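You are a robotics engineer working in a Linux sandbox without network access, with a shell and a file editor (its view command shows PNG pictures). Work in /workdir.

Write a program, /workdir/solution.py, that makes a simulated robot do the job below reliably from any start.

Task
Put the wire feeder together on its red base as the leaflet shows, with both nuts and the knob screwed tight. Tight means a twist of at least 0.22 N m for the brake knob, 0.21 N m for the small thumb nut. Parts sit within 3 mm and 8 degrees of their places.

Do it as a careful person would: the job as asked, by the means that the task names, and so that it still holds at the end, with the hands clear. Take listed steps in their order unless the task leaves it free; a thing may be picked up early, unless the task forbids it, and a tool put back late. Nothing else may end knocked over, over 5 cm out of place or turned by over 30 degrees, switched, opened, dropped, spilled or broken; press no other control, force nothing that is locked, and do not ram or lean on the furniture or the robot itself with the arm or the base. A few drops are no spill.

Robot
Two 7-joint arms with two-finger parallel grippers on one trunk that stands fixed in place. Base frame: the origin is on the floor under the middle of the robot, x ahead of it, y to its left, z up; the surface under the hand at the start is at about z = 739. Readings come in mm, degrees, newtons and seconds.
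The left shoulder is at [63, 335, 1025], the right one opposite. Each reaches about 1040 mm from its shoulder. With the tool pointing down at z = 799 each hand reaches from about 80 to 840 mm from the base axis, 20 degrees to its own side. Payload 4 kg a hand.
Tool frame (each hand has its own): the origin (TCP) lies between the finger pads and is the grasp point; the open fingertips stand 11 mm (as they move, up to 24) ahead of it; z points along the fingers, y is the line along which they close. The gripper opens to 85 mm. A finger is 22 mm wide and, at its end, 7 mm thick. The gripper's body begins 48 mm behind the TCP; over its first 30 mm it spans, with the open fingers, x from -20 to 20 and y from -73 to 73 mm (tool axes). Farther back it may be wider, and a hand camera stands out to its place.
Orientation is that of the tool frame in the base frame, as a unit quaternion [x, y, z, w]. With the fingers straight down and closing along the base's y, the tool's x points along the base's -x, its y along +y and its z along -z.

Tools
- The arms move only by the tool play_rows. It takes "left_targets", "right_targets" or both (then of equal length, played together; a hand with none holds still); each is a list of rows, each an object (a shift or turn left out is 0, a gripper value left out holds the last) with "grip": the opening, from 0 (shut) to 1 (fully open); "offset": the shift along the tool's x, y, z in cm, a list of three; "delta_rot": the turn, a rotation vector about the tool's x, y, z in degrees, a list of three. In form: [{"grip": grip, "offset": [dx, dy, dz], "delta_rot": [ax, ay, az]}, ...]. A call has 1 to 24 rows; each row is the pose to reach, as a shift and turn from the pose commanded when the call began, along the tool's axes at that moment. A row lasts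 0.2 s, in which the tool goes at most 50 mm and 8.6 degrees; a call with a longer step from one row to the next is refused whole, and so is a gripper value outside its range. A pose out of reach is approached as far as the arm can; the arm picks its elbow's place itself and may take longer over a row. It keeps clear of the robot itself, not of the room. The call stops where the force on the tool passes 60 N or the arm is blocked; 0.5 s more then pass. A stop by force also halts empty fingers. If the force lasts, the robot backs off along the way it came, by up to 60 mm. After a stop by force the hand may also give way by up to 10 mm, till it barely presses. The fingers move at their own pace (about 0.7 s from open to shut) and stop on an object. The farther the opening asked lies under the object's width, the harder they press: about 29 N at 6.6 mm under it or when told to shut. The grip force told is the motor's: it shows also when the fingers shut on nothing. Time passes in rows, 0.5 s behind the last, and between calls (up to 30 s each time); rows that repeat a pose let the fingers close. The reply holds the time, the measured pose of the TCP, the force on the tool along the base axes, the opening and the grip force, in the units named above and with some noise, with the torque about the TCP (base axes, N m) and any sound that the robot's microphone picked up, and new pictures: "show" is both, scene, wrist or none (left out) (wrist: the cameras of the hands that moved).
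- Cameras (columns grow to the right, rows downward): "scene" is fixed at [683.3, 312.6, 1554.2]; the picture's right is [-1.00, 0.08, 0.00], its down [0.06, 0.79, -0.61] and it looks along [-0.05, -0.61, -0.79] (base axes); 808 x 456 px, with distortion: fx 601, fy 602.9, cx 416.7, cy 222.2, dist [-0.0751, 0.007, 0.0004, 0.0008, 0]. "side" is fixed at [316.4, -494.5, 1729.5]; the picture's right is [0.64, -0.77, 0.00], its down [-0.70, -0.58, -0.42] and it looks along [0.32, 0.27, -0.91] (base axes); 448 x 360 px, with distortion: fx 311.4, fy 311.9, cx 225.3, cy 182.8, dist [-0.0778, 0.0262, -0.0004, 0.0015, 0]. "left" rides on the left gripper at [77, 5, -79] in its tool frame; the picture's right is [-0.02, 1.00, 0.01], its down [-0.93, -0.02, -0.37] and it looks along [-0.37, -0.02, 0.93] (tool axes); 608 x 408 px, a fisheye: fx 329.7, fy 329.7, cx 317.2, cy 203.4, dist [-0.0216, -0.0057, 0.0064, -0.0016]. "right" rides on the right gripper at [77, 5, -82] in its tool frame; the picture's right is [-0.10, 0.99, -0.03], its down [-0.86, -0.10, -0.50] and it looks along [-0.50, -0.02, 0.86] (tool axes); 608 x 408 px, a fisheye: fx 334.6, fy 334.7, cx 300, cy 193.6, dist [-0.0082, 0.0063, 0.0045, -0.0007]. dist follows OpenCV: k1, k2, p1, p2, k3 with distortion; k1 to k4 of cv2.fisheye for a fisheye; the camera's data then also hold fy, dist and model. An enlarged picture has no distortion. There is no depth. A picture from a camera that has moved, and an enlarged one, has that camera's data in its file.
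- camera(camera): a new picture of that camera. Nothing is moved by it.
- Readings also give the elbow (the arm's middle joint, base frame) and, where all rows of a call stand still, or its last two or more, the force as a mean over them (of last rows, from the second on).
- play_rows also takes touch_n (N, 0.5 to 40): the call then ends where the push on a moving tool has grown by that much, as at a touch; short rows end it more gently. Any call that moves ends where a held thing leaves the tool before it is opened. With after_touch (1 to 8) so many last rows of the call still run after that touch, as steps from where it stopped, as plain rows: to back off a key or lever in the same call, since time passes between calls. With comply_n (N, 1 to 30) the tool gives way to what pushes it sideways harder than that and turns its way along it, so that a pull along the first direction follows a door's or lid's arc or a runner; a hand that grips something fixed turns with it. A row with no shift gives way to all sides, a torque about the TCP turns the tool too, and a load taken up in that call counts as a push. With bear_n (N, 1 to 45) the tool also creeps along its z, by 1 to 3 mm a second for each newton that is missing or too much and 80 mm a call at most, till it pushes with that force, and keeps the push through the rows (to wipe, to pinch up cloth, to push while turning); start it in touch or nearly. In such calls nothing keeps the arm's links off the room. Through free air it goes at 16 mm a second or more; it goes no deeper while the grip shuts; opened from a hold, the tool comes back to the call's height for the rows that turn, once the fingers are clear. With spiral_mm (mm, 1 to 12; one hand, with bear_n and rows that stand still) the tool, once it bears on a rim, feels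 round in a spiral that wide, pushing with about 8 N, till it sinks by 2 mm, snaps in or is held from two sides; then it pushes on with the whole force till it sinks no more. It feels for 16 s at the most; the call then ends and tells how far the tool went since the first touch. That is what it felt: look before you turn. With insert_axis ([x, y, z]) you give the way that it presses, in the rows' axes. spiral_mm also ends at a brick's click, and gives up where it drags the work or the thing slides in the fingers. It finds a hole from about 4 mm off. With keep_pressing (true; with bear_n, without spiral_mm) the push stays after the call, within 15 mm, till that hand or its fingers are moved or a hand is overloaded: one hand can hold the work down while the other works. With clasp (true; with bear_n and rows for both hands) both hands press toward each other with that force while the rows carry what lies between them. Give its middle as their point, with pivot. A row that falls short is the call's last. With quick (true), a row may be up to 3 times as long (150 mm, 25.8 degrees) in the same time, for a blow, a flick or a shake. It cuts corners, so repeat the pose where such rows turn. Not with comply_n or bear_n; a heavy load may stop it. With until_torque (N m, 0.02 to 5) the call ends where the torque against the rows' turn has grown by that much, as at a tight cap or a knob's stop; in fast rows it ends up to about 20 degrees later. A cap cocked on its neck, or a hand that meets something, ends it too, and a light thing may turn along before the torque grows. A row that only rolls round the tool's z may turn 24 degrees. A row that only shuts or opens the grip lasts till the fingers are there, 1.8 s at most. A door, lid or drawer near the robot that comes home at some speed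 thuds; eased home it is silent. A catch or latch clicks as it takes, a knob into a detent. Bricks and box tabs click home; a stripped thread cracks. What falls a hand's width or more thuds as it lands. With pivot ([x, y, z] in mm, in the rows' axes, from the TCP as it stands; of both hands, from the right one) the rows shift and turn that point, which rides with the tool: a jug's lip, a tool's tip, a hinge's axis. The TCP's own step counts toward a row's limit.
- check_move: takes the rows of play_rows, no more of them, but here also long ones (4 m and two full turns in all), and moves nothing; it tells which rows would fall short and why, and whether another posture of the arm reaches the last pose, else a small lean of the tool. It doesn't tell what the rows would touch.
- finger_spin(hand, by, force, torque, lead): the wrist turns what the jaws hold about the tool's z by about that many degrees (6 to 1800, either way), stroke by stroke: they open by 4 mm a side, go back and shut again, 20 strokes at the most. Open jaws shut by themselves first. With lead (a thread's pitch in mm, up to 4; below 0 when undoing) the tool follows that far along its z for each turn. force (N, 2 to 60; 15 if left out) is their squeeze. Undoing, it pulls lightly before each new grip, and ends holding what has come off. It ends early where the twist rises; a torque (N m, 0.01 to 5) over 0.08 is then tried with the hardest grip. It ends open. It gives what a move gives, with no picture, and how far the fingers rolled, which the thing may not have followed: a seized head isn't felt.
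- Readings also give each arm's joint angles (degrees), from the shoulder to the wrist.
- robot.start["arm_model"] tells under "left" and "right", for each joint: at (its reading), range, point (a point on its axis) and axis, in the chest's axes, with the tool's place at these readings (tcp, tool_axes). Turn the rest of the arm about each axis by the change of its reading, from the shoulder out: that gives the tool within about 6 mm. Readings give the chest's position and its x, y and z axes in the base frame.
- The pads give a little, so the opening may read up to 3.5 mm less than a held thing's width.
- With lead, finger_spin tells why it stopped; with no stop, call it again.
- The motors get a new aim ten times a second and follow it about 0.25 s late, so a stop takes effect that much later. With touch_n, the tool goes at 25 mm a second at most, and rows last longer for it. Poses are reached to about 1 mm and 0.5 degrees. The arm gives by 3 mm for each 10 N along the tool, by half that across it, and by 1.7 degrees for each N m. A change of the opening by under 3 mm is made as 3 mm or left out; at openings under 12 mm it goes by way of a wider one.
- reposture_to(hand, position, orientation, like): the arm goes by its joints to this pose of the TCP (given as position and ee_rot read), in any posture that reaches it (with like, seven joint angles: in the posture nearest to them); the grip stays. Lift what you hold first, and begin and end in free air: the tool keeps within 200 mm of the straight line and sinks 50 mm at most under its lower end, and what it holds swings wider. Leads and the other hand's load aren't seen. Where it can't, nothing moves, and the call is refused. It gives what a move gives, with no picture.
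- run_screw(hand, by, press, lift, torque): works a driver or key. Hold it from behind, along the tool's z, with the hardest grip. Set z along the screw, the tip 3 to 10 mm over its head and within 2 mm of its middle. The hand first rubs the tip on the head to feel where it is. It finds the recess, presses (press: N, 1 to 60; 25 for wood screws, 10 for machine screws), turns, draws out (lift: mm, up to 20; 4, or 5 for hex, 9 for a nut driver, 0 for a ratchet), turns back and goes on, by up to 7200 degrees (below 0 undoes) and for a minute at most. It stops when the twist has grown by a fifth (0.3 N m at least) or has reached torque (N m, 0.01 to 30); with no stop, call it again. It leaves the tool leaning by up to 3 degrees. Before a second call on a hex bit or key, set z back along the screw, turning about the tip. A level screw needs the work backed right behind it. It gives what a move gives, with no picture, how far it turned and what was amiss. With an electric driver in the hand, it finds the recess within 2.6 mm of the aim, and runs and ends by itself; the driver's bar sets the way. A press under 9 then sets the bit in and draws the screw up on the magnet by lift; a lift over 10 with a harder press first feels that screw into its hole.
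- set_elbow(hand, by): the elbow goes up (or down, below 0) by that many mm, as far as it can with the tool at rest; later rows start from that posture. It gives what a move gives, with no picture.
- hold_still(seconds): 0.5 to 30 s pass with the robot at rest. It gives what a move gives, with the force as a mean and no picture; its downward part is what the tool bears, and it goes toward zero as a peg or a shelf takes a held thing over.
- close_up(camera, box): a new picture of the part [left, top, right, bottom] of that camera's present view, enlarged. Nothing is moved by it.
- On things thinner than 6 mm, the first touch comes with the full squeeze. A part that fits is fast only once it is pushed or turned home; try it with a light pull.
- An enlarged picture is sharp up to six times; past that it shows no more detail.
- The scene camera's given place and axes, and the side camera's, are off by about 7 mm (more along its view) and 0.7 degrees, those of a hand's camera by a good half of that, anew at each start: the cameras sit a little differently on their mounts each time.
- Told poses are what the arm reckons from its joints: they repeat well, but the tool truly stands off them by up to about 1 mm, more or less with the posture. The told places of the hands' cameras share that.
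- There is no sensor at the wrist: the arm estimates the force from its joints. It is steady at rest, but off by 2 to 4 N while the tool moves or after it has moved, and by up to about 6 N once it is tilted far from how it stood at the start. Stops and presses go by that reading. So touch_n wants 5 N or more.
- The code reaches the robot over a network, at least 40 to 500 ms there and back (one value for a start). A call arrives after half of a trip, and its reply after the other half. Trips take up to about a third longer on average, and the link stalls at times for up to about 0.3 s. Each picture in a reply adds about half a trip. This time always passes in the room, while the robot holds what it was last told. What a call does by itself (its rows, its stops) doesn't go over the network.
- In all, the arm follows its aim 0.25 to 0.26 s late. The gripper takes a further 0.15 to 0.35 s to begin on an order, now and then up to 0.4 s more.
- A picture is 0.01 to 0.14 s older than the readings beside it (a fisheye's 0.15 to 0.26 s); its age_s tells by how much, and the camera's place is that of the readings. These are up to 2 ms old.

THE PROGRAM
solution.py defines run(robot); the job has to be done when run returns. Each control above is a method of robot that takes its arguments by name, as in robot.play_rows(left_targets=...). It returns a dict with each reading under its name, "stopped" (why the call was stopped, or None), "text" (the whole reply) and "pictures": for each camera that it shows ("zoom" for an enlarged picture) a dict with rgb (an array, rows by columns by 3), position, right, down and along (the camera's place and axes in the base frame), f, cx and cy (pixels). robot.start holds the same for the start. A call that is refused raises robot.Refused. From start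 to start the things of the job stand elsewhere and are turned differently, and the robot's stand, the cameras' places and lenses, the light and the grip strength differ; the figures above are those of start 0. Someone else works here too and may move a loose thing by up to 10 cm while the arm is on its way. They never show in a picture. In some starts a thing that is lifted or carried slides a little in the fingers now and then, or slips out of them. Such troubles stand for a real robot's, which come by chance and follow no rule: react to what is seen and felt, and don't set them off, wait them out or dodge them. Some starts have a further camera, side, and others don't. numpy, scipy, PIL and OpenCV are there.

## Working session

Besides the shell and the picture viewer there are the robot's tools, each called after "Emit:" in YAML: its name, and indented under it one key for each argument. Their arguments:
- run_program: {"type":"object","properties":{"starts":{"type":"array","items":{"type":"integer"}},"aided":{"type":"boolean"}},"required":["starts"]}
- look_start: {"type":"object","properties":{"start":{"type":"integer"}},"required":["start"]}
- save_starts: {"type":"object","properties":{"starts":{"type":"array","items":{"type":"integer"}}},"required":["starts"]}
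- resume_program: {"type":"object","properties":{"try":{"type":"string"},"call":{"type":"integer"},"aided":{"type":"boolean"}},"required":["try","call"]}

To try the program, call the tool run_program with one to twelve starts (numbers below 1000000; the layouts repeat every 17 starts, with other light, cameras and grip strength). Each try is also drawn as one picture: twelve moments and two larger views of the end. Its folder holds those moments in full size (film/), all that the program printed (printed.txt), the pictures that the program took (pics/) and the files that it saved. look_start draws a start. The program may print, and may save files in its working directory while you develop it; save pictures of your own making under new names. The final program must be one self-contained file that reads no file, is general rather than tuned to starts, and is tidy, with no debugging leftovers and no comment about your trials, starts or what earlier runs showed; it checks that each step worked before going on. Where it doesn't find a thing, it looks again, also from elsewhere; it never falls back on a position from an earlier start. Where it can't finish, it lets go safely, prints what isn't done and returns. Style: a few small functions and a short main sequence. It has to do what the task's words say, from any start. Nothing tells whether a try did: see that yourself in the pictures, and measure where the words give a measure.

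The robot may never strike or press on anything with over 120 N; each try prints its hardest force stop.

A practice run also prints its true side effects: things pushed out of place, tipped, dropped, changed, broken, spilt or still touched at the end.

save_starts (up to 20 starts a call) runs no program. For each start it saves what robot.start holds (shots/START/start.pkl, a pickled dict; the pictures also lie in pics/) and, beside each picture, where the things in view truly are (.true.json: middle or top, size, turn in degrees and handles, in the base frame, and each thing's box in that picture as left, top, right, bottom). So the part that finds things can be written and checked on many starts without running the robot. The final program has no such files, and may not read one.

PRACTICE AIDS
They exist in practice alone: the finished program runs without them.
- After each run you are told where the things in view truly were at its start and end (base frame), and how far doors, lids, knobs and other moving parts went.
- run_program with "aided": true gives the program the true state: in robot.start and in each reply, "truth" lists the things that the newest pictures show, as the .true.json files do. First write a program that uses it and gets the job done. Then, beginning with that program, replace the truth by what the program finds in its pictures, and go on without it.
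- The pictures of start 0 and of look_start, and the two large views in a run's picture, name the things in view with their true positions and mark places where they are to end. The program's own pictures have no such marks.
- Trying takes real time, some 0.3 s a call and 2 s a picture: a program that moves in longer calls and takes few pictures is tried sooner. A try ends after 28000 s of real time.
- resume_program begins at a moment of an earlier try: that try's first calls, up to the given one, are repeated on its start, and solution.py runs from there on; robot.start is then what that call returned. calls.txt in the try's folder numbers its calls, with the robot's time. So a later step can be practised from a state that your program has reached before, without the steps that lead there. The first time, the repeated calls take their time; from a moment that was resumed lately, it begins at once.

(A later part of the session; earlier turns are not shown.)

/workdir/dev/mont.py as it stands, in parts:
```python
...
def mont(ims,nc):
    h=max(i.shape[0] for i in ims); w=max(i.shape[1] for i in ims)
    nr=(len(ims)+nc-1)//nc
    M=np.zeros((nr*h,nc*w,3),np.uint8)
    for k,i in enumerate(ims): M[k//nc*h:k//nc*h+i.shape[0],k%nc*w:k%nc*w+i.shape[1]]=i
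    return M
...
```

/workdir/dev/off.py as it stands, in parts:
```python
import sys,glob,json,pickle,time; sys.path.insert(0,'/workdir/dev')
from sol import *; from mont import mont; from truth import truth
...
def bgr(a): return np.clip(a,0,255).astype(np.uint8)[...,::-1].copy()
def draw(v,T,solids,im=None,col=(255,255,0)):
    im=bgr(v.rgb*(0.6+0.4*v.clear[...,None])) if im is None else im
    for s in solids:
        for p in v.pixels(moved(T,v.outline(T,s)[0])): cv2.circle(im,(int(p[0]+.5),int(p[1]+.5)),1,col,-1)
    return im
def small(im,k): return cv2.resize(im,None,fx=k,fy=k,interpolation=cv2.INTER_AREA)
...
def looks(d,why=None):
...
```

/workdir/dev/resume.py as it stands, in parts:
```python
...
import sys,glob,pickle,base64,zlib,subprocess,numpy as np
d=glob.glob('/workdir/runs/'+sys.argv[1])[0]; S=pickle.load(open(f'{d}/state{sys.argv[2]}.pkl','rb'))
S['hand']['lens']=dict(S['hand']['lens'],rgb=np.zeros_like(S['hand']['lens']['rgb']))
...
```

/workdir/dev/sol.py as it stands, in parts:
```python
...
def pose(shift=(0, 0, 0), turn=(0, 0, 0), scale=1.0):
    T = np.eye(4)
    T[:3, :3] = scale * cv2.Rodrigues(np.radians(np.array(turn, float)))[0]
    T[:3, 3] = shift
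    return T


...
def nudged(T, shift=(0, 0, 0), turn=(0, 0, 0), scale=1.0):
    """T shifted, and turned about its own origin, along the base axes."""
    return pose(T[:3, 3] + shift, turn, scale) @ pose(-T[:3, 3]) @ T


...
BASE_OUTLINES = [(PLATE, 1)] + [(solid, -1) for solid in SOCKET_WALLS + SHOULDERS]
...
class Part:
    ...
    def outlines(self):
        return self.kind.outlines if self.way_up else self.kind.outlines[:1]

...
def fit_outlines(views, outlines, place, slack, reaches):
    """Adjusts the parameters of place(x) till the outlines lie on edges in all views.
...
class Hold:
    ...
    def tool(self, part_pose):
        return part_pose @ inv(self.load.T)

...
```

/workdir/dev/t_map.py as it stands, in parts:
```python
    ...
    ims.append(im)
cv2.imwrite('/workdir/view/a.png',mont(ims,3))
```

Emit:
run_program:
  starts: [1,3,4,5,7,10,13,14]

```text
start 1: the program ran to its end; ended at 1307 s after 583 calls; force stops 0; side effects: none; picture: runs/019_start1/film.png
truly, at the start (base frame, mm): feeder base middle [542.0, -265.0, 784.0], turned -1.0 degrees; cork brake ring middle [383.0, -464.0, 754.0], turned 164.0 degrees; feed spool middle [786.0, -72.0, 764.0], turned 67.0 degrees; wide pressure ring middle [555.0, -475.0, 754.0], turned -59.0 degrees; brass bush middle [713.0, -129.0, 755.0], turned 84.0 degrees; grooved roller middle [887.0, -39.0, 756.0], turned -159.0 degrees; brass bush middle [696.0, -47.0, 755.0], turned 140.0 degrees; grooved roller middle [745.0, -508.0, 756.0], turned 101.0 degrees; brass bush middle [743.0, -284.0, 755.0], turned -139.0 degrees; grooved roller middle [650.0, -158.0, 756.0], turned 150.0 degrees; brass bush middle [778.0, -419.0, 755.0], turned -104.0 degrees; grooved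 roller middle [461.0, -366.0, 756.0], turned 76.0 degrees; brass bush middle [658.0, -481.0, 755.0], turned 135.0 degrees; grooved roller middle [649.0, -385.0, 756.0], turned 63.0 degrees; wire guide middle [750.0, -203.0, 766.0], turned 146.0 degrees; wire guide middle [983.0, -30.0, 766.0], turned -153.0 degrees
truly, at the end (base frame, mm): feeder base middle [541.0, -261.0, 784.0], turned -2.0 degrees; cork brake ring middle [451.0, -258.0, 764.0], turned -174.0 degrees; feed spool middle [450.0, -258.0, 782.0], turned 61.0 degrees; wide pressure ring middle [450.0, -258.0, 801.0], turned -30.0 degrees; brass bush middle [557.0, -272.0, 764.0], turned 65.0 degrees; grooved roller middle [615.0, -252.0, 775.0], turned -120.0 degrees; brass bush middle [595.0, -273.0, 764.0], turned 114.0 degrees; grooved roller middle [595.0, -273.0, 775.0], turned 99.0 degrees; grooved roller middle [577.0, -251.0, 775.0], turned 147.0 degrees; grooved roller middle [539.0, -250.0, 775.0], turned -26.0 degrees; brass bush middle [539.0, -250.0, 764.0], turned 177.0 degrees; grooved roller middle [557.0, -272.0, 775.0], turned 51.0 degrees; wire guide middle [496.0, -259.0, 776.0], turned 178.0 degrees; wire guide middle [657.0, -264.0, 776.0], turned 178.0 degrees; roller cover middle [576.0, -266.0, 785.0], turned -2.0 degrees; brake knob middle [450.0, -258.0, 812.0], turned 136.0 degrees
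fitted 19 calls 583 time 1306.8

start 3: the program ran to its end; ended at 1504 s after 695 calls; force stops 0; side effects: none; picture: runs/019_start3/film.png
truly, at the start (base frame, mm): feeder base middle [571.0, -40.0, 773.0], turned -8.0 degrees; cork brake ring middle [665.0, -149.0, 739.0], turned -126.0 degrees; feed spool middle [740.0, 312.0, 750.0], turned 97.0 degrees; wide pressure ring middle [764.0, -219.0, 739.0], turned -19.0 degrees; brass bush middle [640.0, 203.0, 739.0], turned -69.0 degrees; grooved roller middle [614.0, 289.0, 740.0], turned 180.0 degrees; brass bush middle [841.0, -201.0, 739.0], turned 140.0 degrees; grooved roller middle [599.0, -249.0, 740.0], turned 142.0 degrees; brass bush middle [724.0, -257.0, 739.0], turned 122.0 degrees; grooved roller middle [535.0, -253.0, 740.0], turned 93.0 degrees; brass bush middle [766.0, 154.0, 739.0], turned -134.0 degrees; grooved roller middle [655.0, -296.0, 740.0], turned 163.0 degrees; brass bush middle [578.0, 166.0, 739.0], turned -142.0 degrees; grooved roller middle [772.0, 87.0, 740.0], turned -156.0 degrees; wire guide middle [510.0, 231.0, 752.0], turned 98.0 degrees; wire guide middle [734.0, 227.0, 752.0], turned -154.0 degrees
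truly, at the end (base frame, mm): feeder base middle [571.0, -39.0, 773.0], turned -8.0 degrees; cork brake ring middle [471.0, -25.0, 750.0], turned -146.0 degrees; feed spool middle [470.0, -26.0, 771.0], turned 91.0 degrees; wide pressure ring middle [471.0, -24.0, 792.0], turned 8.0 degrees; brass bush middle [613.0, -32.0, 750.0], turned -89.0 degrees; grooved roller middle [656.0, -38.0, 762.0], turned -176.0 degrees; brass bush middle [631.0, -60.0, 750.0], turned 152.0 degrees; grooved roller middle [588.0, -54.0, 762.0], turned 95.0 degrees; brass bush middle [571.0, -26.0, 750.0], turned 153.0 degrees; grooved roller middle [570.0, -26.0, 762.0], turned 166.0 degrees; brass bush middle [656.0, -38.0, 750.0], turned -116.0 degrees; grooved roller middle [613.0, -33.0, 762.0], turned 167.0 degrees; brass bush middle [589.0, -54.0, 750.0], turned -165.0 degrees; grooved roller middle [631.0, -60.0, 762.0], turned 149.0 degrees; wire guide middle [522.0, -32.0, 763.0], turned 173.0 degrees; wire guide middle [701.0, -57.0, 763.0], turned 172.0 degrees
thumb nut: the thumb nut is not in the fingers
fitted 19 calls 695 time 1504.4

start 4: the program ran to its end; ended at 519 s after 308 calls; force stops 0; side effects: none; picture: runs/019_start4/film.png
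truly, at the start (base frame, mm): feeder base middle [583.0, -213.0, 775.0], turned -86.0 degrees; cork brake ring middle [764.0, -63.0, 743.0], turned -76.0 degrees; feed spool middle [471.0, -150.0, 754.0], turned 105.0 degrees; wide pressure ring middle [550.0, -463.0, 743.0], turned 41.0 degrees; brass bush middle [740.0, -8.0, 744.0], turned -7.0 degrees; grooved roller middle [644.0, -499.0, 745.0], turned -29.0 degrees; brass bush middle [749.0, -624.0, 744.0], turned 50.0 degrees; grooved roller middle [684.0, -195.0, 745.0], turned 170.0 degrees; brass bush middle [630.0, -21.0, 744.0], turned -92.0 degrees; grooved roller middle [593.0, -500.0, 745.0], turned 91.0 degrees; brass bush middle [626.0, -457.0, 744.0], turned -116.0 degrees; grooved roller middle [557.0, 21.0, 745.0], turned -14.0 degrees; brass bush middle [388.0, -380.0, 744.0], turned 170.0 degrees; grooved roller middle [539.0, -409.0, 745.0], turned 167.0 degrees; wire guide middle [779.0, -22.0, 756.0], turned 71.0 degrees; wire guide middle [692.0, -42.0, 756.0], turned -26.0 degrees
truly, at the end (base frame, mm): feeder base middle [583.0, -213.0, 775.0], turned -86.0 degrees; cork brake ring middle [764.0, -63.0, 743.0], turned -76.0 degrees; feed spool middle [471.0, -150.0, 754.0], turned 105.0 degrees; wide pressure ring middle [550.0, -463.0, 743.0], turned 41.0 degrees; brass bush middle [601.0, -291.0, 754.0], turned 16.0 degrees; grooved roller middle [644.0, -499.0, 745.0], turned -29.0 degrees; brass bush middle [576.0, -272.0, 754.0], turned 128.0 degrees; grooved roller middle [684.0, -195.0, 745.0], turned 170.0 degrees; brass bush middle [598.0, -250.0, 754.0], turned -116.0 degrees; grooved roller middle [593.0, -500.0, 745.0], turned 91.0 degrees; brass bush middle [573.0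, -232.0, 754.0], turned -35.0 degrees; grooved roller middle [557.0, 21.0, 745.0], turned -14.0 degrees; brass bush middle [595.0, -209.0, 754.0], turned 142.0 degrees; grooved roller middle [539.0, -409.0, 745.0], turned 167.0 degrees; wire guide middle [779.0, -22.0, 756.0], turned 71.0 degrees; wire guide middle [692.0, -42.0, 756.0], turned -26.0 degrees
roller: the roller is not where it was seen
roller: the roller is not where it was seen
roller: the roller is not where it was seen
fitted 5 calls 308 time 519.0

start 5: the program ran to its end; ended at 309 s after 166 calls; force stops 0; side effects: none; picture: runs/019_start5/film.png
truly, at the start (base frame, mm): feeder base middle [587.0, -121.0, 771.0], turned -95.0 degrees; cork brake ring middle [758.0, -41.0, 738.0], turned -60.0 degrees; feed spool middle [884.0, 82.0, 749.0], turned -144.0 degrees; wide pressure ring middle [580.0, -352.0, 738.0], turned -13.0 degrees; brass bush middle [697.0, 89.0, 739.0], turned 83.0 degrees; grooved roller middle [568.0, -490.0, 740.0], turned 8.0 degrees; brass bush middle [633.0, -363.0, 739.0], turned -91.0 degrees; grooved roller middle [776.0, -97.0, 740.0], turned 113.0 degrees; brass bush middle [641.0, -427.0, 739.0], turned -124.0 degrees; grooved roller middle [702.0, -333.0, 740.0], turned -163.0 degrees; brass bush middle [590.0, -436.0, 739.0], turned 25.0 degrees; grooved roller middle [442.0, -124.0, 740.0], turned -180.0 degrees; brass bush middle [523.0, -316.0, 739.0], turned 31.0 degrees; grooved roller middle [504.0, 21.0, 740.0], turned 124.0 degrees; wire guide middle [459.0, -77.0, 751.0], turned 179.0 degrees; wire guide middle [773.0, 36.0, 751.0], turned -77.0 degrees
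truly, at the end (base frame, mm): feeder base middle [587.0, -121.0, 771.0], turned -95.0 degrees; cork brake ring middle [758.0, -41.0, 738.0], turned -60.0 degrees; feed spool middle [884.0, 82.0, 749.0], turned -144.0 degrees; wide pressure ring middle [580.0, -352.0, 738.0], turned -13.0 degrees; brass bush middle [697.0, 89.0, 739.0], turned 83.0 degrees; grooved roller middle [568.0, -490.0, 740.0], turned 8.0 degrees; brass bush middle [633.0, -363.0, 739.0], turned -91.0 degrees; grooved roller middle [776.0, -97.0, 740.0], turned 113.0 degrees; brass bush middle [641.0, -427.0, 739.0], turned -124.0 degrees; grooved roller middle [702.0, -333.0, 740.0], turned -163.0 degrees; brass bush middle [590.0, -436.0, 739.0], turned 25.0 degrees; grooved roller middle [442.0, -124.0, 740.0], turned -180.0 degrees; brass bush middle [523.0, -316.0, 739.0], turned 31.0 degrees; grooved roller middle [504.0, 21.0, 740.0], turned 124.0 degrees; wire guide middle [459.0, -77.0, 751.0], turned 179.0 degrees; wire guide middle [773.0, 36.0, 751.0], turned -77.0 degrees
brass bush: the brass bush is not where it was seen
brass bush: the brass bush is not where it was seen
brass bush: the brass bush is not where it was seen
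fitted 0 calls 166 time 308.6

start 7: the program ran to its end; ended at 330 s after 192 calls; force stops 0; side effects: none; picture: runs/019_start7/film.png
truly, at the start (base frame, mm): feeder base middle [665.0, -55.0, 778.0], turned -72.0 degrees; cork brake ring middle [647.0, -253.0, 746.0], turned -174.0 degrees; feed spool middle [569.0, -107.0, 756.0], turned 140.0 degrees; wide pressure ring middle [640.0, 262.0, 746.0], turned -8.0 degrees; brass bush middle [437.0, 45.0, 746.0], turned -177.0 degrees; grooved roller middle [526.0, 212.0, 747.0], turned 59.0 degrees; brass bush middle [484.0, -168.0, 746.0], turned -48.0 degrees; grooved roller middle [518.0, -257.0, 747.0], turned 88.0 degrees; brass bush middle [589.0, -279.0, 746.0], turned 131.0 degrees; grooved roller middle [465.0, -128.0, 747.0], turned -173.0 degrees; brass bush middle [734.0, -207.0, 746.0], turned -73.0 degrees; grooved roller middle [893.0, -354.0, 747.0], turned -17.0 degrees; brass bush middle [764.0, -98.0, 746.0], turned -29.0 degrees; grooved roller middle [738.0, 240.0, 747.0], turned -143.0 degrees; wire guide middle [689.0, 208.0, 758.0], turned -120.0 degrees; wire guide middle [551.0, -10.0, 758.0], turned -121.0 degrees
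truly, at the end (base frame, mm): feeder base middle [665.0, -55.0, 778.0], turned -72.0 degrees; cork brake ring middle [647.0, -253.0, 746.0], turned -174.0 degrees; feed spool middle [569.0, -107.0, 756.0], turned 140.0 degrees; wide pressure ring middle [640.0, 262.0, 746.0], turned -8.0 degrees; brass bush middle [437.0, 45.0, 746.0], turned -177.0 degrees; grooved roller middle [526.0, 212.0, 747.0], turned 59.0 degrees; brass bush middle [421.0, -160.0, 746.0], turned -73.0 degrees; grooved roller middle [518.0, -257.0, 747.0], turned 88.0 degrees; brass bush middle [589.0, -279.0, 746.0], turned 131.0 degrees; grooved roller middle [465.0, -128.0, 747.0], turned -173.0 degrees; brass bush middle [734.0, -207.0, 746.0], turned -73.0 degrees; grooved roller middle [893.0, -354.0, 747.0], turned -17.0 degrees; brass bush middle [764.0, -98.0, 746.0], turned -29.0 degrees; grooved roller middle [738.0, 240.0, 747.0], turned -143.0 degrees; wire guide middle [689.0, 208.0, 758.0], turned -120.0 degrees; wire guide middle [551.0, -10.0, 758.0], turned -121.0 degrees
brass bush: the brass bush is not in the fingers
brass bush: the brass bush is not where it was seen
brass bush: the brass bush is not where it was seen
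fitted 0 calls 192 time 330.2

start 10: the program ran to its end; ended at 1176 s after 626 calls; force stops 0; side effects: none; picture: runs/019_start10/film.png
truly, at the start (base frame, mm): feeder base middle [599.0, -156.0, 774.0], turned 0.0 degrees; cork brake ring middle [577.0, -390.0, 740.0], turned 39.0 degrees; feed spool middle [759.0, 174.0, 751.0], turned -4.0 degrees; wide pressure ring middle [813.0, -311.0, 740.0], turned -177.0 degrees; brass bush middle [811.0, -152.0, 740.0], turned -136.0 degrees; grooved roller middle [752.0, -39.0, 741.0], turned 39.0 degrees; brass bush middle [684.0, -297.0, 740.0], turned -105.0 degrees; grooved roller middle [576.0, 122.0, 741.0], turned -174.0 degrees; brass bush middle [441.0, -306.0, 740.0], turned 85.0 degrees; grooved roller middle [599.0, -47.0, 741.0], turned -169.0 degrees; brass bush middle [409.0, 57.0, 740.0], turned -131.0 degrees; grooved roller middle [504.0, -350.0, 741.0], turned 162.0 degrees; brass bush middle [558.0, 21.0, 740.0], turned 46.0 degrees; grooved roller middle [639.0, -247.0, 741.0], turned 127.0 degrees; wire guide middle [612.0, 69.0, 753.0], turned 178.0 degrees; wire guide middle [706.0, 136.0, 753.0], turned 1.0 degrees
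truly, at the end (base frame, mm): feeder base middle [599.0, -156.0, 774.0], turned 0.0 degrees; cork brake ring middle [577.0, -390.0, 740.0], turned 39.0 degrees; feed spool middle [759.0, 174.0, 751.0], turned -4.0 degrees; wide pressure ring middle [813.0, -311.0, 740.0], turned -177.0 degrees; brass bush middle [682.0, -144.0, 751.0], turned -89.0 degrees; grooved roller middle [682.0, -143.0, 763.0], turned 76.0 degrees; brass bush middle [660.0, -169.0, 751.0], turned -113.0 degrees; grooved roller middle [660.0, -169.0, 763.0], turned 100.0 degrees; brass bush middle [596.0, -144.0, 751.0], turned 42.0 degrees; grooved roller middle [638.0, -144.0, 763.0], turned 179.0 degrees; brass bush middle [618.0, -168.0, 751.0], turned -180.0 degrees; grooved roller middle [596.0, -144.0, 763.0], turned -103.0 degrees; brass bush middle [639.0, -144.0, 751.0], turned 27.0 degrees; grooved roller middle [618.0, -168.0, 763.0], turned 80.0 degrees; wire guide middle [549.0, -156.0, 764.0], turned -180.0 degrees; wire guide middle [729.0, -156.0, 764.0], turned 0.0 degrees
brass bush: the brass bush is not where it was seen
brass bush: the brass bush is not where it was seen
brass bush: the brass bush is not where it was seen
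cover: the cover is not in the fingers
thumb nut: the arm was stopped: stopped (right hand): the held thing left the tool; the commanded pose is now the measured one
 File "solution.py", line 1195, in run
    try: _run(_Robot(robot))
         ~~~~^^^^^^^^^^^^^^^
  File "solution.py", line 1118, in run
    if not persist(bench, kind, place):
           ~~~~~~~^^^^^^^^^^^^^^^^^^^^
  File "solution.py", line 1109, in persist
    recover(bench)
    ~~~~~~~^^^^^^^
  File "solution.py", line 1154, in g
    r = f(*a, **k)
  File "solution.py", line 1096, in recover
    set_down(bench, next(set_downs(bench, bench.obstacles(), bench.hold, bench.hold.tilt)))
    ~~~~~~~~^^^^^^^^^^^^^^^^^^^^^^^^^^^^^^^^^^^^^^^^^^^^^^^^^^^^^^^^^^^^^^^^^^^^^^^^^^^^^^^
  File "solution.py", line 1154, in g
    r = f(*a, **k)
  File "solution.py", line 994, in set_down
    check_grip(bench)
    ~~~~~~~~~~^^^^^^^
  File "solution.py", line 957, in check_grip
    raise Setback(f"the {hold.load.kind.name} is not in the fingers")
<run_path>.Setback: the thumb nut is not in the fingers

fitted 14 calls 626 time 1175.6

start 13: the program ran to its end; ended at 731 s after 419 calls; force stops 0; side effects: none; picture: runs/019_start13/film.png
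truly, at the start (base frame, mm): feeder base middle [649.0, -310.0, 772.0], turned -90.0 degrees; cork brake ring middle [778.0, -357.0, 738.0], turned -106.0 degrees; feed spool middle [960.0, -97.0, 750.0], turned 124.0 degrees; wide pressure ring middle [854.0, -673.0, 738.0], turned 126.0 degrees; brass bush middle [480.0, -493.0, 739.0], turned -15.0 degrees; grooved roller middle [624.0, -563.0, 740.0], turned -124.0 degrees; brass bush middle [763.0, -123.0, 739.0], turned 63.0 degrees; grooved roller middle [623.0, -498.0, 740.0], turned -109.0 degrees; brass bush middle [731.0, -513.0, 739.0], turned -147.0 degrees; grooved roller middle [851.0, -93.0, 740.0], turned -100.0 degrees; brass bush middle [560.0, -506.0, 739.0], turned 2.0 degrees; grooved roller middle [754.0, -305.0, 740.0], turned -18.0 degrees; brass bush middle [625.0, -680.0, 739.0], turned 108.0 degrees; grooved roller middle [556.0, -471.0, 740.0], turned -101.0 degrees; wire guide middle [726.0, -460.0, 752.0], turned -9.0 degrees; wire guide middle [501.0, -158.0, 752.0], turned -44.0 degrees
truly, at the end (base frame, mm): feeder base middle [649.0, -310.0, 772.0], turned -90.0 degrees; cork brake ring middle [778.0, -357.0, 738.0], turned -106.0 degrees; feed spool middle [960.0, -97.0, 750.0], turned 124.0 degrees; wide pressure ring middle [854.0, -673.0, 738.0], turned 126.0 degrees; brass bush middle [662.0, -308.0, 750.0], turned 6.0 degrees; grooved roller middle [661.0, -351.0, 761.0], turned -177.0 degrees; brass bush middle [661.0, -393.0, 750.0], turned 46.0 degrees; grooved roller middle [637.0, -329.0, 761.0], turned -48.0 degrees; brass bush middle [637.0, -372.0, 750.0], turned -164.0 degrees; grooved roller middle [661.0, -393.0, 761.0], turned -136.0 degrees; brass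 bush middle [637.0, -329.0, 750.0], turned 26.0 degrees; grooved roller middle [637.0, -372.0, 761.0], turned 29.0 degrees; brass bush middle [662.0, -351.0, 750.0], turned 149.0 degrees; grooved roller middle [662.0, -308.0, 761.0], turned -86.0 degrees; wire guide middle [648.0, -440.0, 762.0], turned -90.0 degrees; wire guide middle [650.0, -261.0, 762.0], turned -91.0 degrees
brass bush: the brass bush is not in the fingers
cover: the arm was stopped: stopped (right hand): the held thing left the tool; the commanded pose is now the measured one
):
  File "solution.py", line 1195, in run
    try: _run(_Robot(robot))
         ~~~~^^^^^^^^^^^^^^^
  File "solution.py", line 1118, in run
    if not persist(bench, kind, place):
           ~~~~~~~^^^^^^^^^^^^^^^^^^^^
  File "solution.py", line 1109, in persist
    recover(bench)
    ~~~~~~~^^^^^^^
  File "solution.py", line 1154, in g
    r = f(*a, **k)
  File "solution.py", line 1096, in recover
    set_down(bench, next(set_downs(bench, bench.obstacles(), bench.hold, bench.hold.tilt)))
    ~~~~~~~~^^^^^^^^^^^^^^^^^^^^^^^^^^^^^^^^^^^^^^^^^^^^^^^^^^^^^^^^^^^^^^^^^^^^^^^^^^^^^^^
  File "solution.py", line 1154, in g
    r = f(*a, **k)
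  File "solution.py", line 994, in set_down
    check_grip(bench)
    ~~~~~~~~~~^^^^^^^
  File "solution.py", line 957, in check_grip
    raise Setback(f"the {hold.load.kind.name} is not in the fingers")
<run_path>.Setback: the cover is not in the fingers

fitted 12 calls 419 time 731.4

start 14: the program ran to its end; ended at 1779 s after 775 calls; force stops 0; side effects: none; picture: runs/019_start14/film.png
truly, at the start (base frame, mm): feeder base middle [622.0, -200.0, 774.0], turned -92.0 degrees; cork brake ring middle [792.0, -69.0, 742.0], turned -101.0 degrees; feed spool middle [761.0, 22.0, 752.0], turned 112.0 degrees; wide pressure ring middle [535.0, -269.0, 742.0], turned -52.0 degrees; brass bush middle [585.0, -369.0, 742.0], turned 124.0 degrees; grooved roller middle [867.0, 93.0, 743.0], turned -135.0 degrees; brass bush middle [418.0, -378.0, 742.0], turned -125.0 degrees; grooved roller middle [644.0, -426.0, 743.0], turned 44.0 degrees; brass bush middle [640.0, -469.0, 742.0], turned -134.0 degrees; grooved roller middle [559.0, 86.0, 743.0], turned -121.0 degrees; brass bush middle [456.0, -362.0, 742.0], turned -59.0 degrees; grooved roller middle [505.0, -81.0, 743.0], turned -22.0 degrees; brass bush middle [436.0, 22.0, 742.0], turned 51.0 degrees; grooved roller middle [881.0, -475.0, 743.0], turned 136.0 degrees; wire guide middle [516.0, 12.0, 755.0], turned 112.0 degrees; wire guide middle [737.0, -391.0, 755.0], turned -9.0 degrees
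truly, at the end (base frame, mm): feeder base middle [622.0, -200.0, 774.0], turned -92.0 degrees; cork brake ring middle [625.0, -102.0, 752.0], turned -93.0 degrees; feed spool middle [625.0, -102.0, 772.0], turned 128.0 degrees; wide pressure ring middle [625.0, -101.0, 792.0], turned -32.0 degrees; brass bush middle [608.0, -259.0, 752.0], turned -129.0 degrees; grooved roller middle [631.0, -281.0, 764.0], turned 164.0 degrees; brass bush middle [633.0, -198.0, 752.0], turned -104.0 degrees; grooved roller middle [609.0, -218.0, 764.0], turned 127.0 degrees; brass bush middle [631.0, -281.0, 752.0], turned -103.0 degrees; grooved roller middle [633.0, -239.0, 764.0], turned 97.0 degrees; brass bush middle [609.0, -218.0, 752.0], turned 4.0 degrees; grooved roller middle [634.0, -198.0, 764.0], turned -38.0 degrees; brass bush middle [632.0, -239.0, 752.0], turned 22.0 degrees; wire guide middle [624.0, -152.0, 765.0], turned 88.0 degrees; wire guide middle [618.0, -327.0, 765.0], turned 88.0 degrees; roller cover middle [616.0, -239.0, 775.0], turned -92.0 degrees
brass bush: the brass bush is not where it was seen
brass bush: the brass bush is not in the fingers
cover: the cover does not go on
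fitted 19 calls 775 time 1779.4
```

```bash
cd /workdir; python3 dev/lg.py '019*' | grep -v "height\|take tilt" | sed 's/the commanded pose is now the measured one//; s/it sank and bears again, or is held from two sides/SANK/' | cut -c1-150
```

```text
== 019_start1
  BUSH c128 z32 base d [0.1 0.26] -0.13 sup [0.76 0.4 0.97 0.73 0.88] True
  GUIDE c323 z67 base d [-0.44 -0.17] 0.15 sup [0.8 0.55 0.7 0.8 1.] True
  COVER c335 z70 inspect [722.74 -392.71] moved [0.05 0.27] up 1 sup [0.73 1. 1.] [0.27 0. 0.46] [0.39 0. 0.42] True
  NUT c396 z78 inspect [841.48 -180.89] moved [0.48 -0.89] up 1 sup [0.75 0.74] [0.43] [0.43] [0.13] [0.18 0.7] True
  NUT c416 z80 base d [-0.68 1.16] -0.43 sup [0.98 1. 0.38 0. 0.] True
  RING c474 z86 stop: row 16: TOUCH [449.8 -261.3 807.1] [2.4 -0.5 0.6]
  RING c475 z86 stop: row 10: SANK;  [450.5 -260.8 783.7] [1.2 0.9 2.9]
  SPOOL c497 z89 inspect [700.13 -139.93] moved [0.13 0.07] up 1 sup [0.75 1.] [0.22 0.19] [0.28] [0.26] [0.26] True
  KNOB c583 z101 END cpu 53 fitted 19
== 019_start3
  BUSH c83 z23 inspect [577.49 166.38] moved [-0.51 -0.62] up 1 sup [0.69 0.77] True
  BUSH c115 z28 inspect [598.27 70.06] moved [0.2 0.06] up 1 sup [0.73 0.77] [0.53] True
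  BUSH c188 z40 load d [-0.46 -0.14 0.] [0. -0. 0.] sup [0.6 0.94] w -0.5 None
  ROLLER c275 z56 base d [-0.16 -0.03] 0.11 sup [0.73 0.4 0.95 0. 0.25] True
  ROLLER c311 z62 stop: row 8: TOUCHo [656.6 -37.4 794.6] [-1.4 -0.5 -1.]
  ROLLER c312 z62 stop: row 10: SANK;  [655.8 -37.7 783.2] [-0.1 0.6 0.3]
  GUIDE c345 z67 stop: row 8: TOUCHo [522.1 -32.1 794.3] [-0.2 -0.8 0.6]
  GUIDE c346 z67 stop: row 10: SANK;  [521.8 -33.2 785.1] [-1.1 -0.7 0.5]
  GUIDE c377 z71 base d [-1.17 -0.07] 0.06 sup [0.94 0.6 0.12 1. 1.] True
  COVER c389 z74 inspect [783.83 -44.8] moved [0.01 -1.15] up 1 sup [0.5 0.54 1.] [0.33 0.25 0.12] True
  COVER c406 z75 inspect [507.09 142.3] moved [-0.98 2.3] up 1 sup [0.65 0.96 1.] True
  COVER c413 z76 base d [1.09 0.1] 0.02 sup [1. 0.93 0. 0. 0.] True
  COVER c415 z77 load d [-1.52 0.53 -0.] [-0. 0. 0.] sup [0.64 0.54 0.88] w 0.9 None
  NUT c437 z81 stop: row 10: SANK;  [552.7 -60.8 810.8] [-0.9 -0.1 0.5]
  NUT c463 z83 inspect [599.43 240.89] moved [-1.57 -1.11] up 1 sup [0.67 0.94] [0.36] [0.19] [0.2] [0.09 0.97] True
  NUT c476 z84 inspect [577.7 79.97] moved [-0.37 -0.03] up 1 sup [0.75 0.9] [0.31 0.2] [0.5] [0.39] [0.44] [0.04 0.8] True
  NUT c480 z84 stop: row 5: the held thing left the tool;  [577.9 80.1 803.] [-0.7 0.7 -1.7]
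  NUT c480 z84 SETBACK the thumb nut is not in the fingers [0.5] [0.39] [0.44] [0.04 0.8]
  NUT c530 z99 inspect [577.04 79.23] moved [-0.96 -0.77] up 1 sup [0.71 0.93] [0.33 0.16] [0.53] [0.48] [0.39] [0.01 0.83] True
  SPOOL c587 z107 inspect [739.69 313.23] moved [-1.31 -0.77] up 1 sup [0.69 1.] [0.3] [0.23] [0.29] True
  SPOOL c601 z108 inspect [578.33 100.34] moved [0.27 0.34] up 1 sup [0.61 1.] [0.23 0.08] [0.24] True
  SPOOL c611 z110 load d [-1.73 -0.11 0.] [0. 0. 0.] sup [0.99 0.31] w -1.1 None
  SPOOL c613 z110 stop: row 12: TOUCH [470.8 -24.5 811.3] [-1.8 -0.2 -1.5]
  SPOOL c614 z110 stop: row 10: SANK;  [469.8 -25.7 775.] [-0.9 0.6 -0.5]
  KNOB c669 z119 stop: row 10: SANK;  [470.6 -24.5 832.3] [0.1 -0.1 -0.4]
  KNOB c695 z120 END cpu 68 fitted 19
== 019_start4
  BUSH c166 z37 inspect [741.96 -8.79] moved [2.96 -0.79] up 0 sup [0.67] False
  BUSH c168 z38 inspect [741.91 -8.76] moved [-0.05 0.03] up 0 sup [0.63] True
  BUSH c183 z39 inspect [618.61 48.41] moved [-1.39 -1.59] up 1 sup [1. 0.94] [0.57] False
  ROLLER c206 z44 SETBACK the roller is not where it was seen
  ROLLER c256 z59 SETBACK the roller is not where it was seen
  ROLLER c306 z74 SETBACK the roller is not where it was seen
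  ROLLER c308 z74 END cpu 60 fitted 5
== 019_start5
  BUSH c64 z19 SETBACK the brass bush is not where it was seen
  BUSH c114 z34 SETBACK the brass bush is not where it was seen
  BUSH c164 z49 SETBACK the brass bush is not where it was seen
  BUSH c166 z49 END cpu 50 fitted 0
== 019_start7
  BUSH c64 z19 inspect [486.28 -169.28] moved [2.28 -1.28] up 0 sup [0.59] False
  BUSH c67 z20 inspect [483.79 -168.91] moved [-2.5 0.37] up 1 sup [0.78 1.] [0.28] [0.74] False
  BUSH c70 z21 inspect [487.23 -167.9] moved [3.44 1.01] up 0 sup [0.68] False
  BUSH c73 z22 inspect [483.65 -169.5] moved [-3.57 -1.59] up 1 sup [0.76 1.] [0.73] False
  BUSH c76 z23 inspect [486.24 -168.41] moved [2.59 1.08] up 0 sup [0.63] False
  BUSH c79 z24 inspect [484.53 -168.1] moved [-1.71 0.32] up 1 sup [0.95 0.82] [0.64] False
  BUSH c82 z25 inspect [486.41 -168.44] moved [1.88 -0.34] up 0 sup [0.63] False
  BUSH c85 z26 inspect [486.37 -167.78] moved [-0.04 0.66] up 0 sup [0.58] True
  BUSH c90 z26 stop: row 3: the held thing left the tool;  [499.6 -166.4 788.5] [3. -0.9 -2.3]
  BUSH c90 z26 SETBACK the brass bush is not in the fingers [0.58]
  BUSH c140 z41 SETBACK the brass bush is not where it was seen [0.53]
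  BUSH c190 z56 SETBACK the brass bush is not where it was seen [0.51]
  BUSH c192 z56 END cpu 52 fitted 0
== 019_start10
  BUSH c83 z23 SETBACK the brass bush is not where it was seen
  BUSH c133 z38 SETBACK the brass bush is not where it was seen
  BUSH c218 z60 SETBACK the brass bush is not where it was seen
  COVER c483 z114 stop: row 1: the held thing left the tool;  [769. -403.8 763.5] [-1.8 0.1 0.7]
  COVER c483 z114 SETBACK the cover is not in the fingers [0.84 1. 0.] [0.56 0.46 0.17] [0.28 0. 0.]
  COVER c532 z129 inspect [788.82 -408.02] moved [0.63 0.25] up 1 sup [0.75 1. 0.83] True
  COVER c547 z130 inspect [699.79 -377.76] moved [1.46 2.24] up 1 sup [0.53 0.92 0.96] [0.35 0. 0.42] [0.07 0.38 0.96] True
  COVER c556 z132 load d [-0.59 -0.41 0.] [-0. 0. -0.] sup [0.62 0.88 0.92] w 1.0 None
  NUT c566 z134 inspect [530.13 68.65] moved [0.13 -0.35] up 1 sup [0.66 0.83] [0.55] [0.07 0.7] True
  NUT c607 z138 inspect [787.62 -236.04] moved [-0.38 -0.04] up 1 sup [0.66 0.81] [0.38] [0.31] [0.27] [0. 0.65] True
  NUT c625 z139 stop: reposture_to stopped: the held thing left the tool;  [717.5 -238.2 828.9] [-0.8 -0.7 1.1]
  NUT c625 z139 SETBACK the arm was stopped: stopped: the held thing left the tool;  [0.5] [0.47] [0.19] [0. 0.73]
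  NUT c626 z139 CRASH Traceback (most recent call last):
  NUT c626 z139 END cpu 102 fitted 14
== 019_start13
  BUSH c73 z21 load d [0.15 -0.7 0.] [0. -0. 0.] sup [0.65 0.92] w -0.2 None
  BUSH c93 z25 load d [-0.36 -0.72 0.] [0. -0. -0.] sup [0.64 0.92] w -0.2 None
  BUSH c121 z28 stop: row 5: the held thing left the tool;  [620. -640.1 805.2] [1.5 -0.8 -0.6]
  BUSH c121 z28 SETBACK the brass bush is not in the fingers [0.98 0.85] [0.6]
  BUSH c190 z47 inspect [732.43 -515.25] moved [1.43 -0.25] up 0 sup [0.6] False
  BUSH c192 z48 inspect [730.96 -516.16] moved [-1.47 -0.91] up 0 sup [0.56] True
  BUSH c207 z49 inspect [539.27 -399.83] moved [-0.48 0.17] up 1 sup [0.78 1.] [0.76] False
  COVER c411 z88 inspect [453.77 -303.27] moved [-0.37 0.19] up 1 sup [0.61 0.96 0.92] [0.26 0.12 0.29] True
  COVER c417 z88 stop: reposture_to stopped: the held thing left the tool;  [600.6 -331.2 828.8] [0.6 -0.7 1.2]
  COVER c417 z88 SETBACK the arm was stopped: stopped: the held thing left the tool;  [0.61 0.96 0.92] [0.26 0.12 0.29]
  COVER c419 z88 CRASH Traceback (most recent call last):
  COVER c419 z88 END cpu 56 fitted 12
== 019_start14
  BUSH c140 z35 SETBACK the brass bush is not where it was seen [0.54]
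  BUSH c190 z50 inspect [641.59 -471.49] moved [1.59 -1.49] up 0 sup [0.57] False
  BUSH c194 z51 inspect [638.54 -470.28] moved [-3.05 1.21] up 0 sup [0.61] True
  BUSH c199 z51 stop: row 1: the held thing left the tool;  [638.6 -470.2 771.3] [-0.2 -0.2 0.8]
  BUSH c199 z51 SETBACK the brass bush is not in the fingers [0.61]
  COVER c446 z102 stop: row 6: TOUCHo [617.4 -238.7 813.9] [-0.3 -0.8 -1.]
  COVER c448 z102 stop: row 4: TOUCHo [615.5 -242.5 812.9] [0.9 0.5 -3.]
  COVER c450 z102 stop: row 4: TOUCHo [613.4 -244.7 812.3] [-0.2 1.4 -0.4]
  COVER c452 z102 stop: row 4: TOUCHo [611.1 -247.9 812.] [0.7 1. -0.2]
  COVER c458 z104 load d [-0.32 -0.78 0.] [0. 0. -0.] sup [0.47 0.42 0.46] w 0.9 None
  COVER c460 z104 stop: row 8: TOUCHo [616.3 -239.4 812.1] [0.4 0.5 -0.1]
  COVER c462 z104 stop: row 4: TOUCHo [615.1 -242. 810.6] [0.6 0.4 -0.4]
  COVER c464 z104 stop: row 5: TOUCHo [613.1 -245.3 809.7] [0.3 0.8 -1.1]
  COVER c466 z104 stop: row 4: TOUCHo [611.6 -249.4 809.7] [0.7 0.6 -1.6]
  COVER c472 z106 load d [-0.2 -0.67 0.] [0. -0. 0.] sup [0.6 0.46 0.38] w 1.2 None
  COVER c474 z106 stop: row 9: TOUCHo [615.5 -239.3 809.4] [-0.7 -0.6 0.5]
  COVER c476 z106 stop: row 5: TOUCHo [614.6 -242.4 808.4] [-0.5 -0.4 -1.6]
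  COVER c478 z106 stop: row 4: TOUCHo [612. -245.8 808.] [-0.5 -0.5 -0.2]
  COVER c480 z106 stop: row 5: TOUCHo [611.2 -249.3 807.7] [-0.4 -0.2 -0.6]
  COVER c481 z106 SETBACK the cover does not go on [0.98 0. 1. 0. 0.] [0.47 0.42 0.46] [0.98 0. 1. 0. 0.] [0.6 0.46 0.38]
  KNOB c775 z151 END cpu 114 fitted 19
```

```bash
cd /workdir && cat > dev/t_ov.py <<'EOF'
# overlays: t_ov.py cols scale RUN:idx,idx ...   (scale<0: no overlay)
import sys; sys.path.insert(0,'/workdir/dev')
from off import *
ims=[]; k=float(sys.argv[2])
for a in sys.argv[3:]:
  r,ix=a.split(':'); r=r.replace('s','_start')
  for l in looks('/workdir/runs/'+r,list(map(int,ix.split(',')))):
    v=l['view']; im=bgr(v.rgb*(0.7+0.3*v.clear[...,None]))
    if k>0:
        if l['load']: draw(v,v.tool@l['load'].T,[s for s,_ in l['load'].outlines],im,(255,0,255))
        if l['part']: draw(v,l['part'].T,[s for s,_ in l['part'].outlines],im,(0,0,255) if l['why']=='inspect' else (0,255,0))
        if l['base'] is not None: draw(v,l['base'],[s for s,_ in BASE_OUTLINES],im,(255,255,0))
    im=small(im,abs(k)*608/max(im.shape)); cv2.putText(im,f"{a.split(':')[0]}:{l['i']} {l['why'][:10]}",(2,12),0,0.4,(0,255,255),1); ims.append(im)
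cv2.imwrite('/workdir/view/a.png',mont(ims,int(sys.argv[1])))
EOF
python3 dev/t_ov.py 5 -0.45 019s4:37,44 019s5:19 019s7:19,21,41 019s10:23,60,134 019s13:47,88 019s14:35,50,102,104
```

```text
(no output)
```

View /workdir/view/a.png

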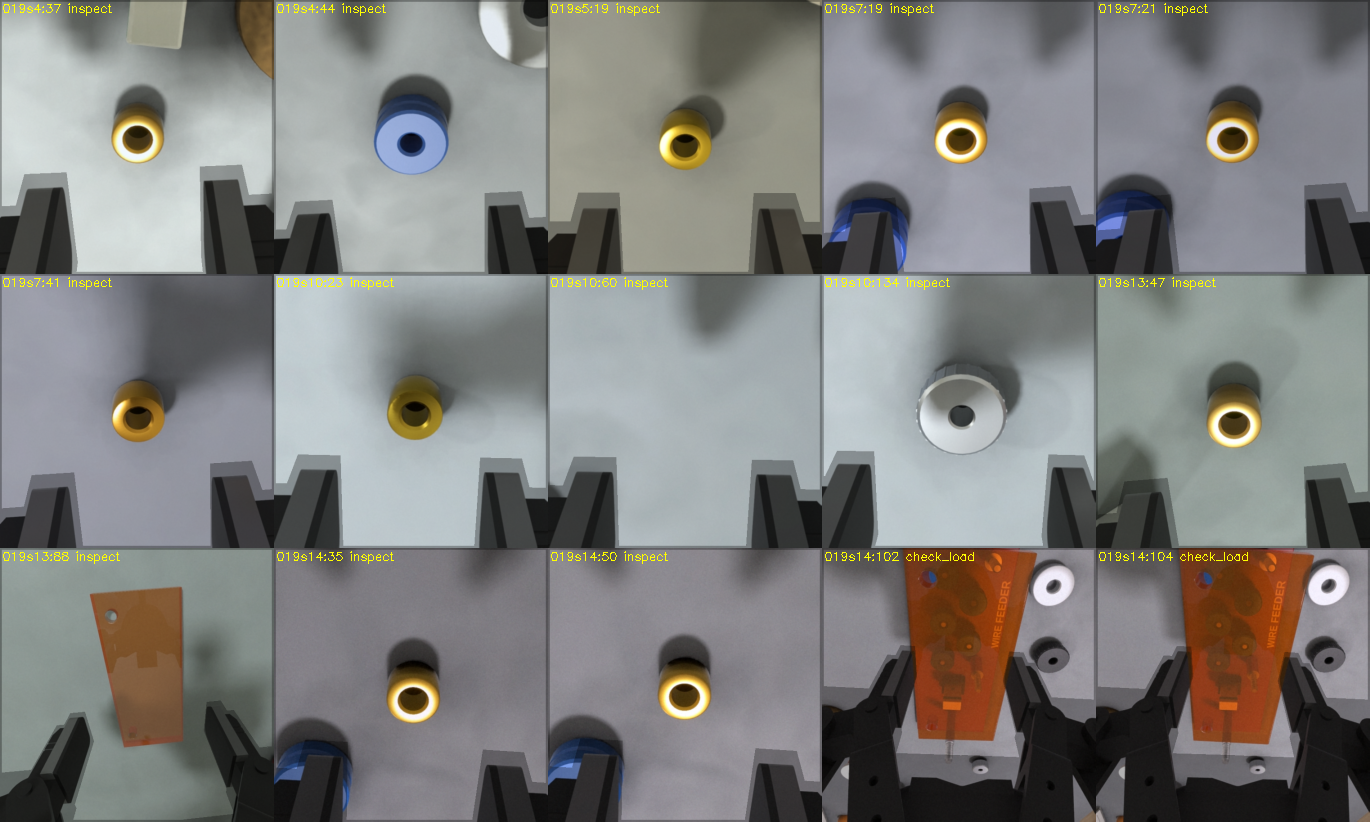

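```bash
cd /workdir && cat > dev/t_dims.py <<'EOF'
import sys; sys.path.insert(0,'/workdir/dev')
from off import *
import collections
R=collections.defaultdict(list)
for d in sorted(sum((glob.glob('/workdir/runs/'+a) for a in sys.argv[1:]),[])):
    cnt=collections.Counter()
    for why in ('inspect','check_load'):
      for l in looks(d,why):
        v=l['view']; p=l['part'] if why=='inspect' else Part(l['load'].kind,v.tool@l['load'].T); k=p.kind
        if p.way_up!=1 or cnt[k,why]>=3: continue
        T0,sup=fit_outlines([v],p.outlines,lambda x:nudged(p.T,(x[0],x[1],0),(0,0,x[2])),(2,2,3),(24,16,8,6))
        if sup.min()<0.6: continue
        cnt[k,why]+=1; h=k.half
        def S(x): return np.diag([1+x[0]/h[0],1+(x[0] if k.round else x[1])/h[1],1+x[2]/h[2],1])
        X={}
        def place(x): X['x']=x.copy(); return nudged(T0,(x[0],x[1],0),(0,0,x[2]))@pose((0,0,h[2]))@S(x[3:])@pose((0,0,-h[2]))
        T,s1=fit_outlines([v],k.outlines[:1],place,(2,2,2,2,2,2),(8,6,4,3)); x=X['x']; row=[x[3],x[4],2*x[5],s1[0]]; T1=nudged(T0,(x[0],x[1],0),(0,0,x[2]))
        for o,at in zip(k.outlines[1:],k.holes):
            c=np.array([*at,o[0][0,2]])
            def pl(x): X['x']=x.copy(); return T1@pose(c+((0,0,x[1]) if k.round else (x[1],x[2],0)),scale=1+x[0]/k.bore)@pose(-c)
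            _,s2=fit_outlines([v],[o],pl,(2,2,2),(8,6,4,3)); row+=[*X['x'][:2 if k.round else 3],s2[0]]
        R[k.name,why].append(row)
for (n,w),r in sorted(R.items()):
    r=np.array(r); m=np.median(r,0); print(f'{n[-8:]:8s} {w[:7]} {len(r):2d}',m,'+-',1.48*np.median(abs(r-m),0))
EOF
echo "dr dy dheight sup | bore dr, dz, sup"; python3 dev/t_dims.py '018*' '019*'
```

```text
dr dy dheight sup | bore dr, dz, sup
ake knob check_l  5 [-0.04  0.   -1.33  0.91 -0.02  0.72  0.96] +- [0.06 0.   0.16 0.02 0.01 0.04 0.  ]
ake knob inspect  7 [ 0.02  0.   -1.3   0.93 -0.    0.69  1.  ] +- [0.04 0.   0.14 0.06 0.03 0.27 0.  ]
ass bush check_l 30 [-0.05  0.    1.03  0.99 -0.01 -0.37  0.99] +- [0.04 0.   0.07 0.02 0.01 0.03 0.01]
ass bush inspect 36 [-0.07  0.    0.99  0.95  0.15 -0.7   0.88] +- [0.05 0.   0.36 0.03 0.02 0.09 0.04]
ork ring check_l  5 [-0.09  0.   -0.24  1.    0.05 -0.18  1.  ] +- [0.06 0.   0.04 0.   0.01 0.02 0.  ]
ork ring inspect  9 [-0.03  0.   -0.01  0.96  0.06 -0.24  1.  ] +- [0.09 0.   0.48 0.03 0.02 0.14 0.  ]
cover    check_l  4 [ 0.36  0.41 -5.13  0.99  0.19 -0.46  0.03  0.98 -0.    0.14 -0.4   0.92] +- [0.13 0.18 2.04 0.01 0.21 0.05 0.17 0.03 0.18 0.2  0.27 0.03]
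cover    inspect 14 [ 0.63  0.48 -3.64  1.    0.15 -0.24 -0.06  0.98  0.1   0.28 -0.05  1.  ] +- [0.13 0.03 3.72 0.   0.22 0.08 0.12 0.03 0.19 0.18 0.11 0.  ]
ure ring check_l  5 [-0.12  0.   -0.03  0.96  0.07 -0.26  0.98] +- [0.01 0.   0.27 0.01 0.01 0.1  0.03]
ure ring inspect  5 [-0.12  0.   -0.24  0.96  0.29 -0.6   0.84] +- [0.06 0.   0.08 0.01 0.02 0.06 0.03]
roller   check_l 27 [-0.    0.   -0.38  0.99 -0.05  0.2   0.98] +- [0.06 0.   0.15 0.01 0.02 0.11 0.03]
roller   inspect 30 [ 0.01  0.   -0.25  0.96 -0.06  0.2   1.  ] +- [0.02 0.   0.13 0.02 0.02 0.02 0.  ]
spool    check_l  1 [-0.04  0.    1.06  0.97  0.05 -0.71  1.  ] +- [0. 0. 0. 0. 0. 0. 0.]
spool    inspect  9 [ 0.18  0.    1.55  0.96  0.07 -0.86  1.  ] +- [0.07 0.   0.15 0.03 0.   0.09 0.  ]
humb nut check_l 11 [ 0.02  0.   -0.89  0.91  0.11  0.44  0.86] +- [0.07 0.   0.33 0.07 0.02 0.12 0.03]
humb nut inspect 17 [-0.15  0.   -1.22  0.85  0.17  0.88  0.91] +- [0.34 0.   2.8  0.05 0.06 0.52 0.04]
re guide check_l 19 [-0.03  0.04  0.01  0.99] +- [0.08 0.1  0.26 0.02]
re guide inspect 23 [-0.02  0.   -0.38  0.98] +- [0.11 0.14 2.57 0.03]
```

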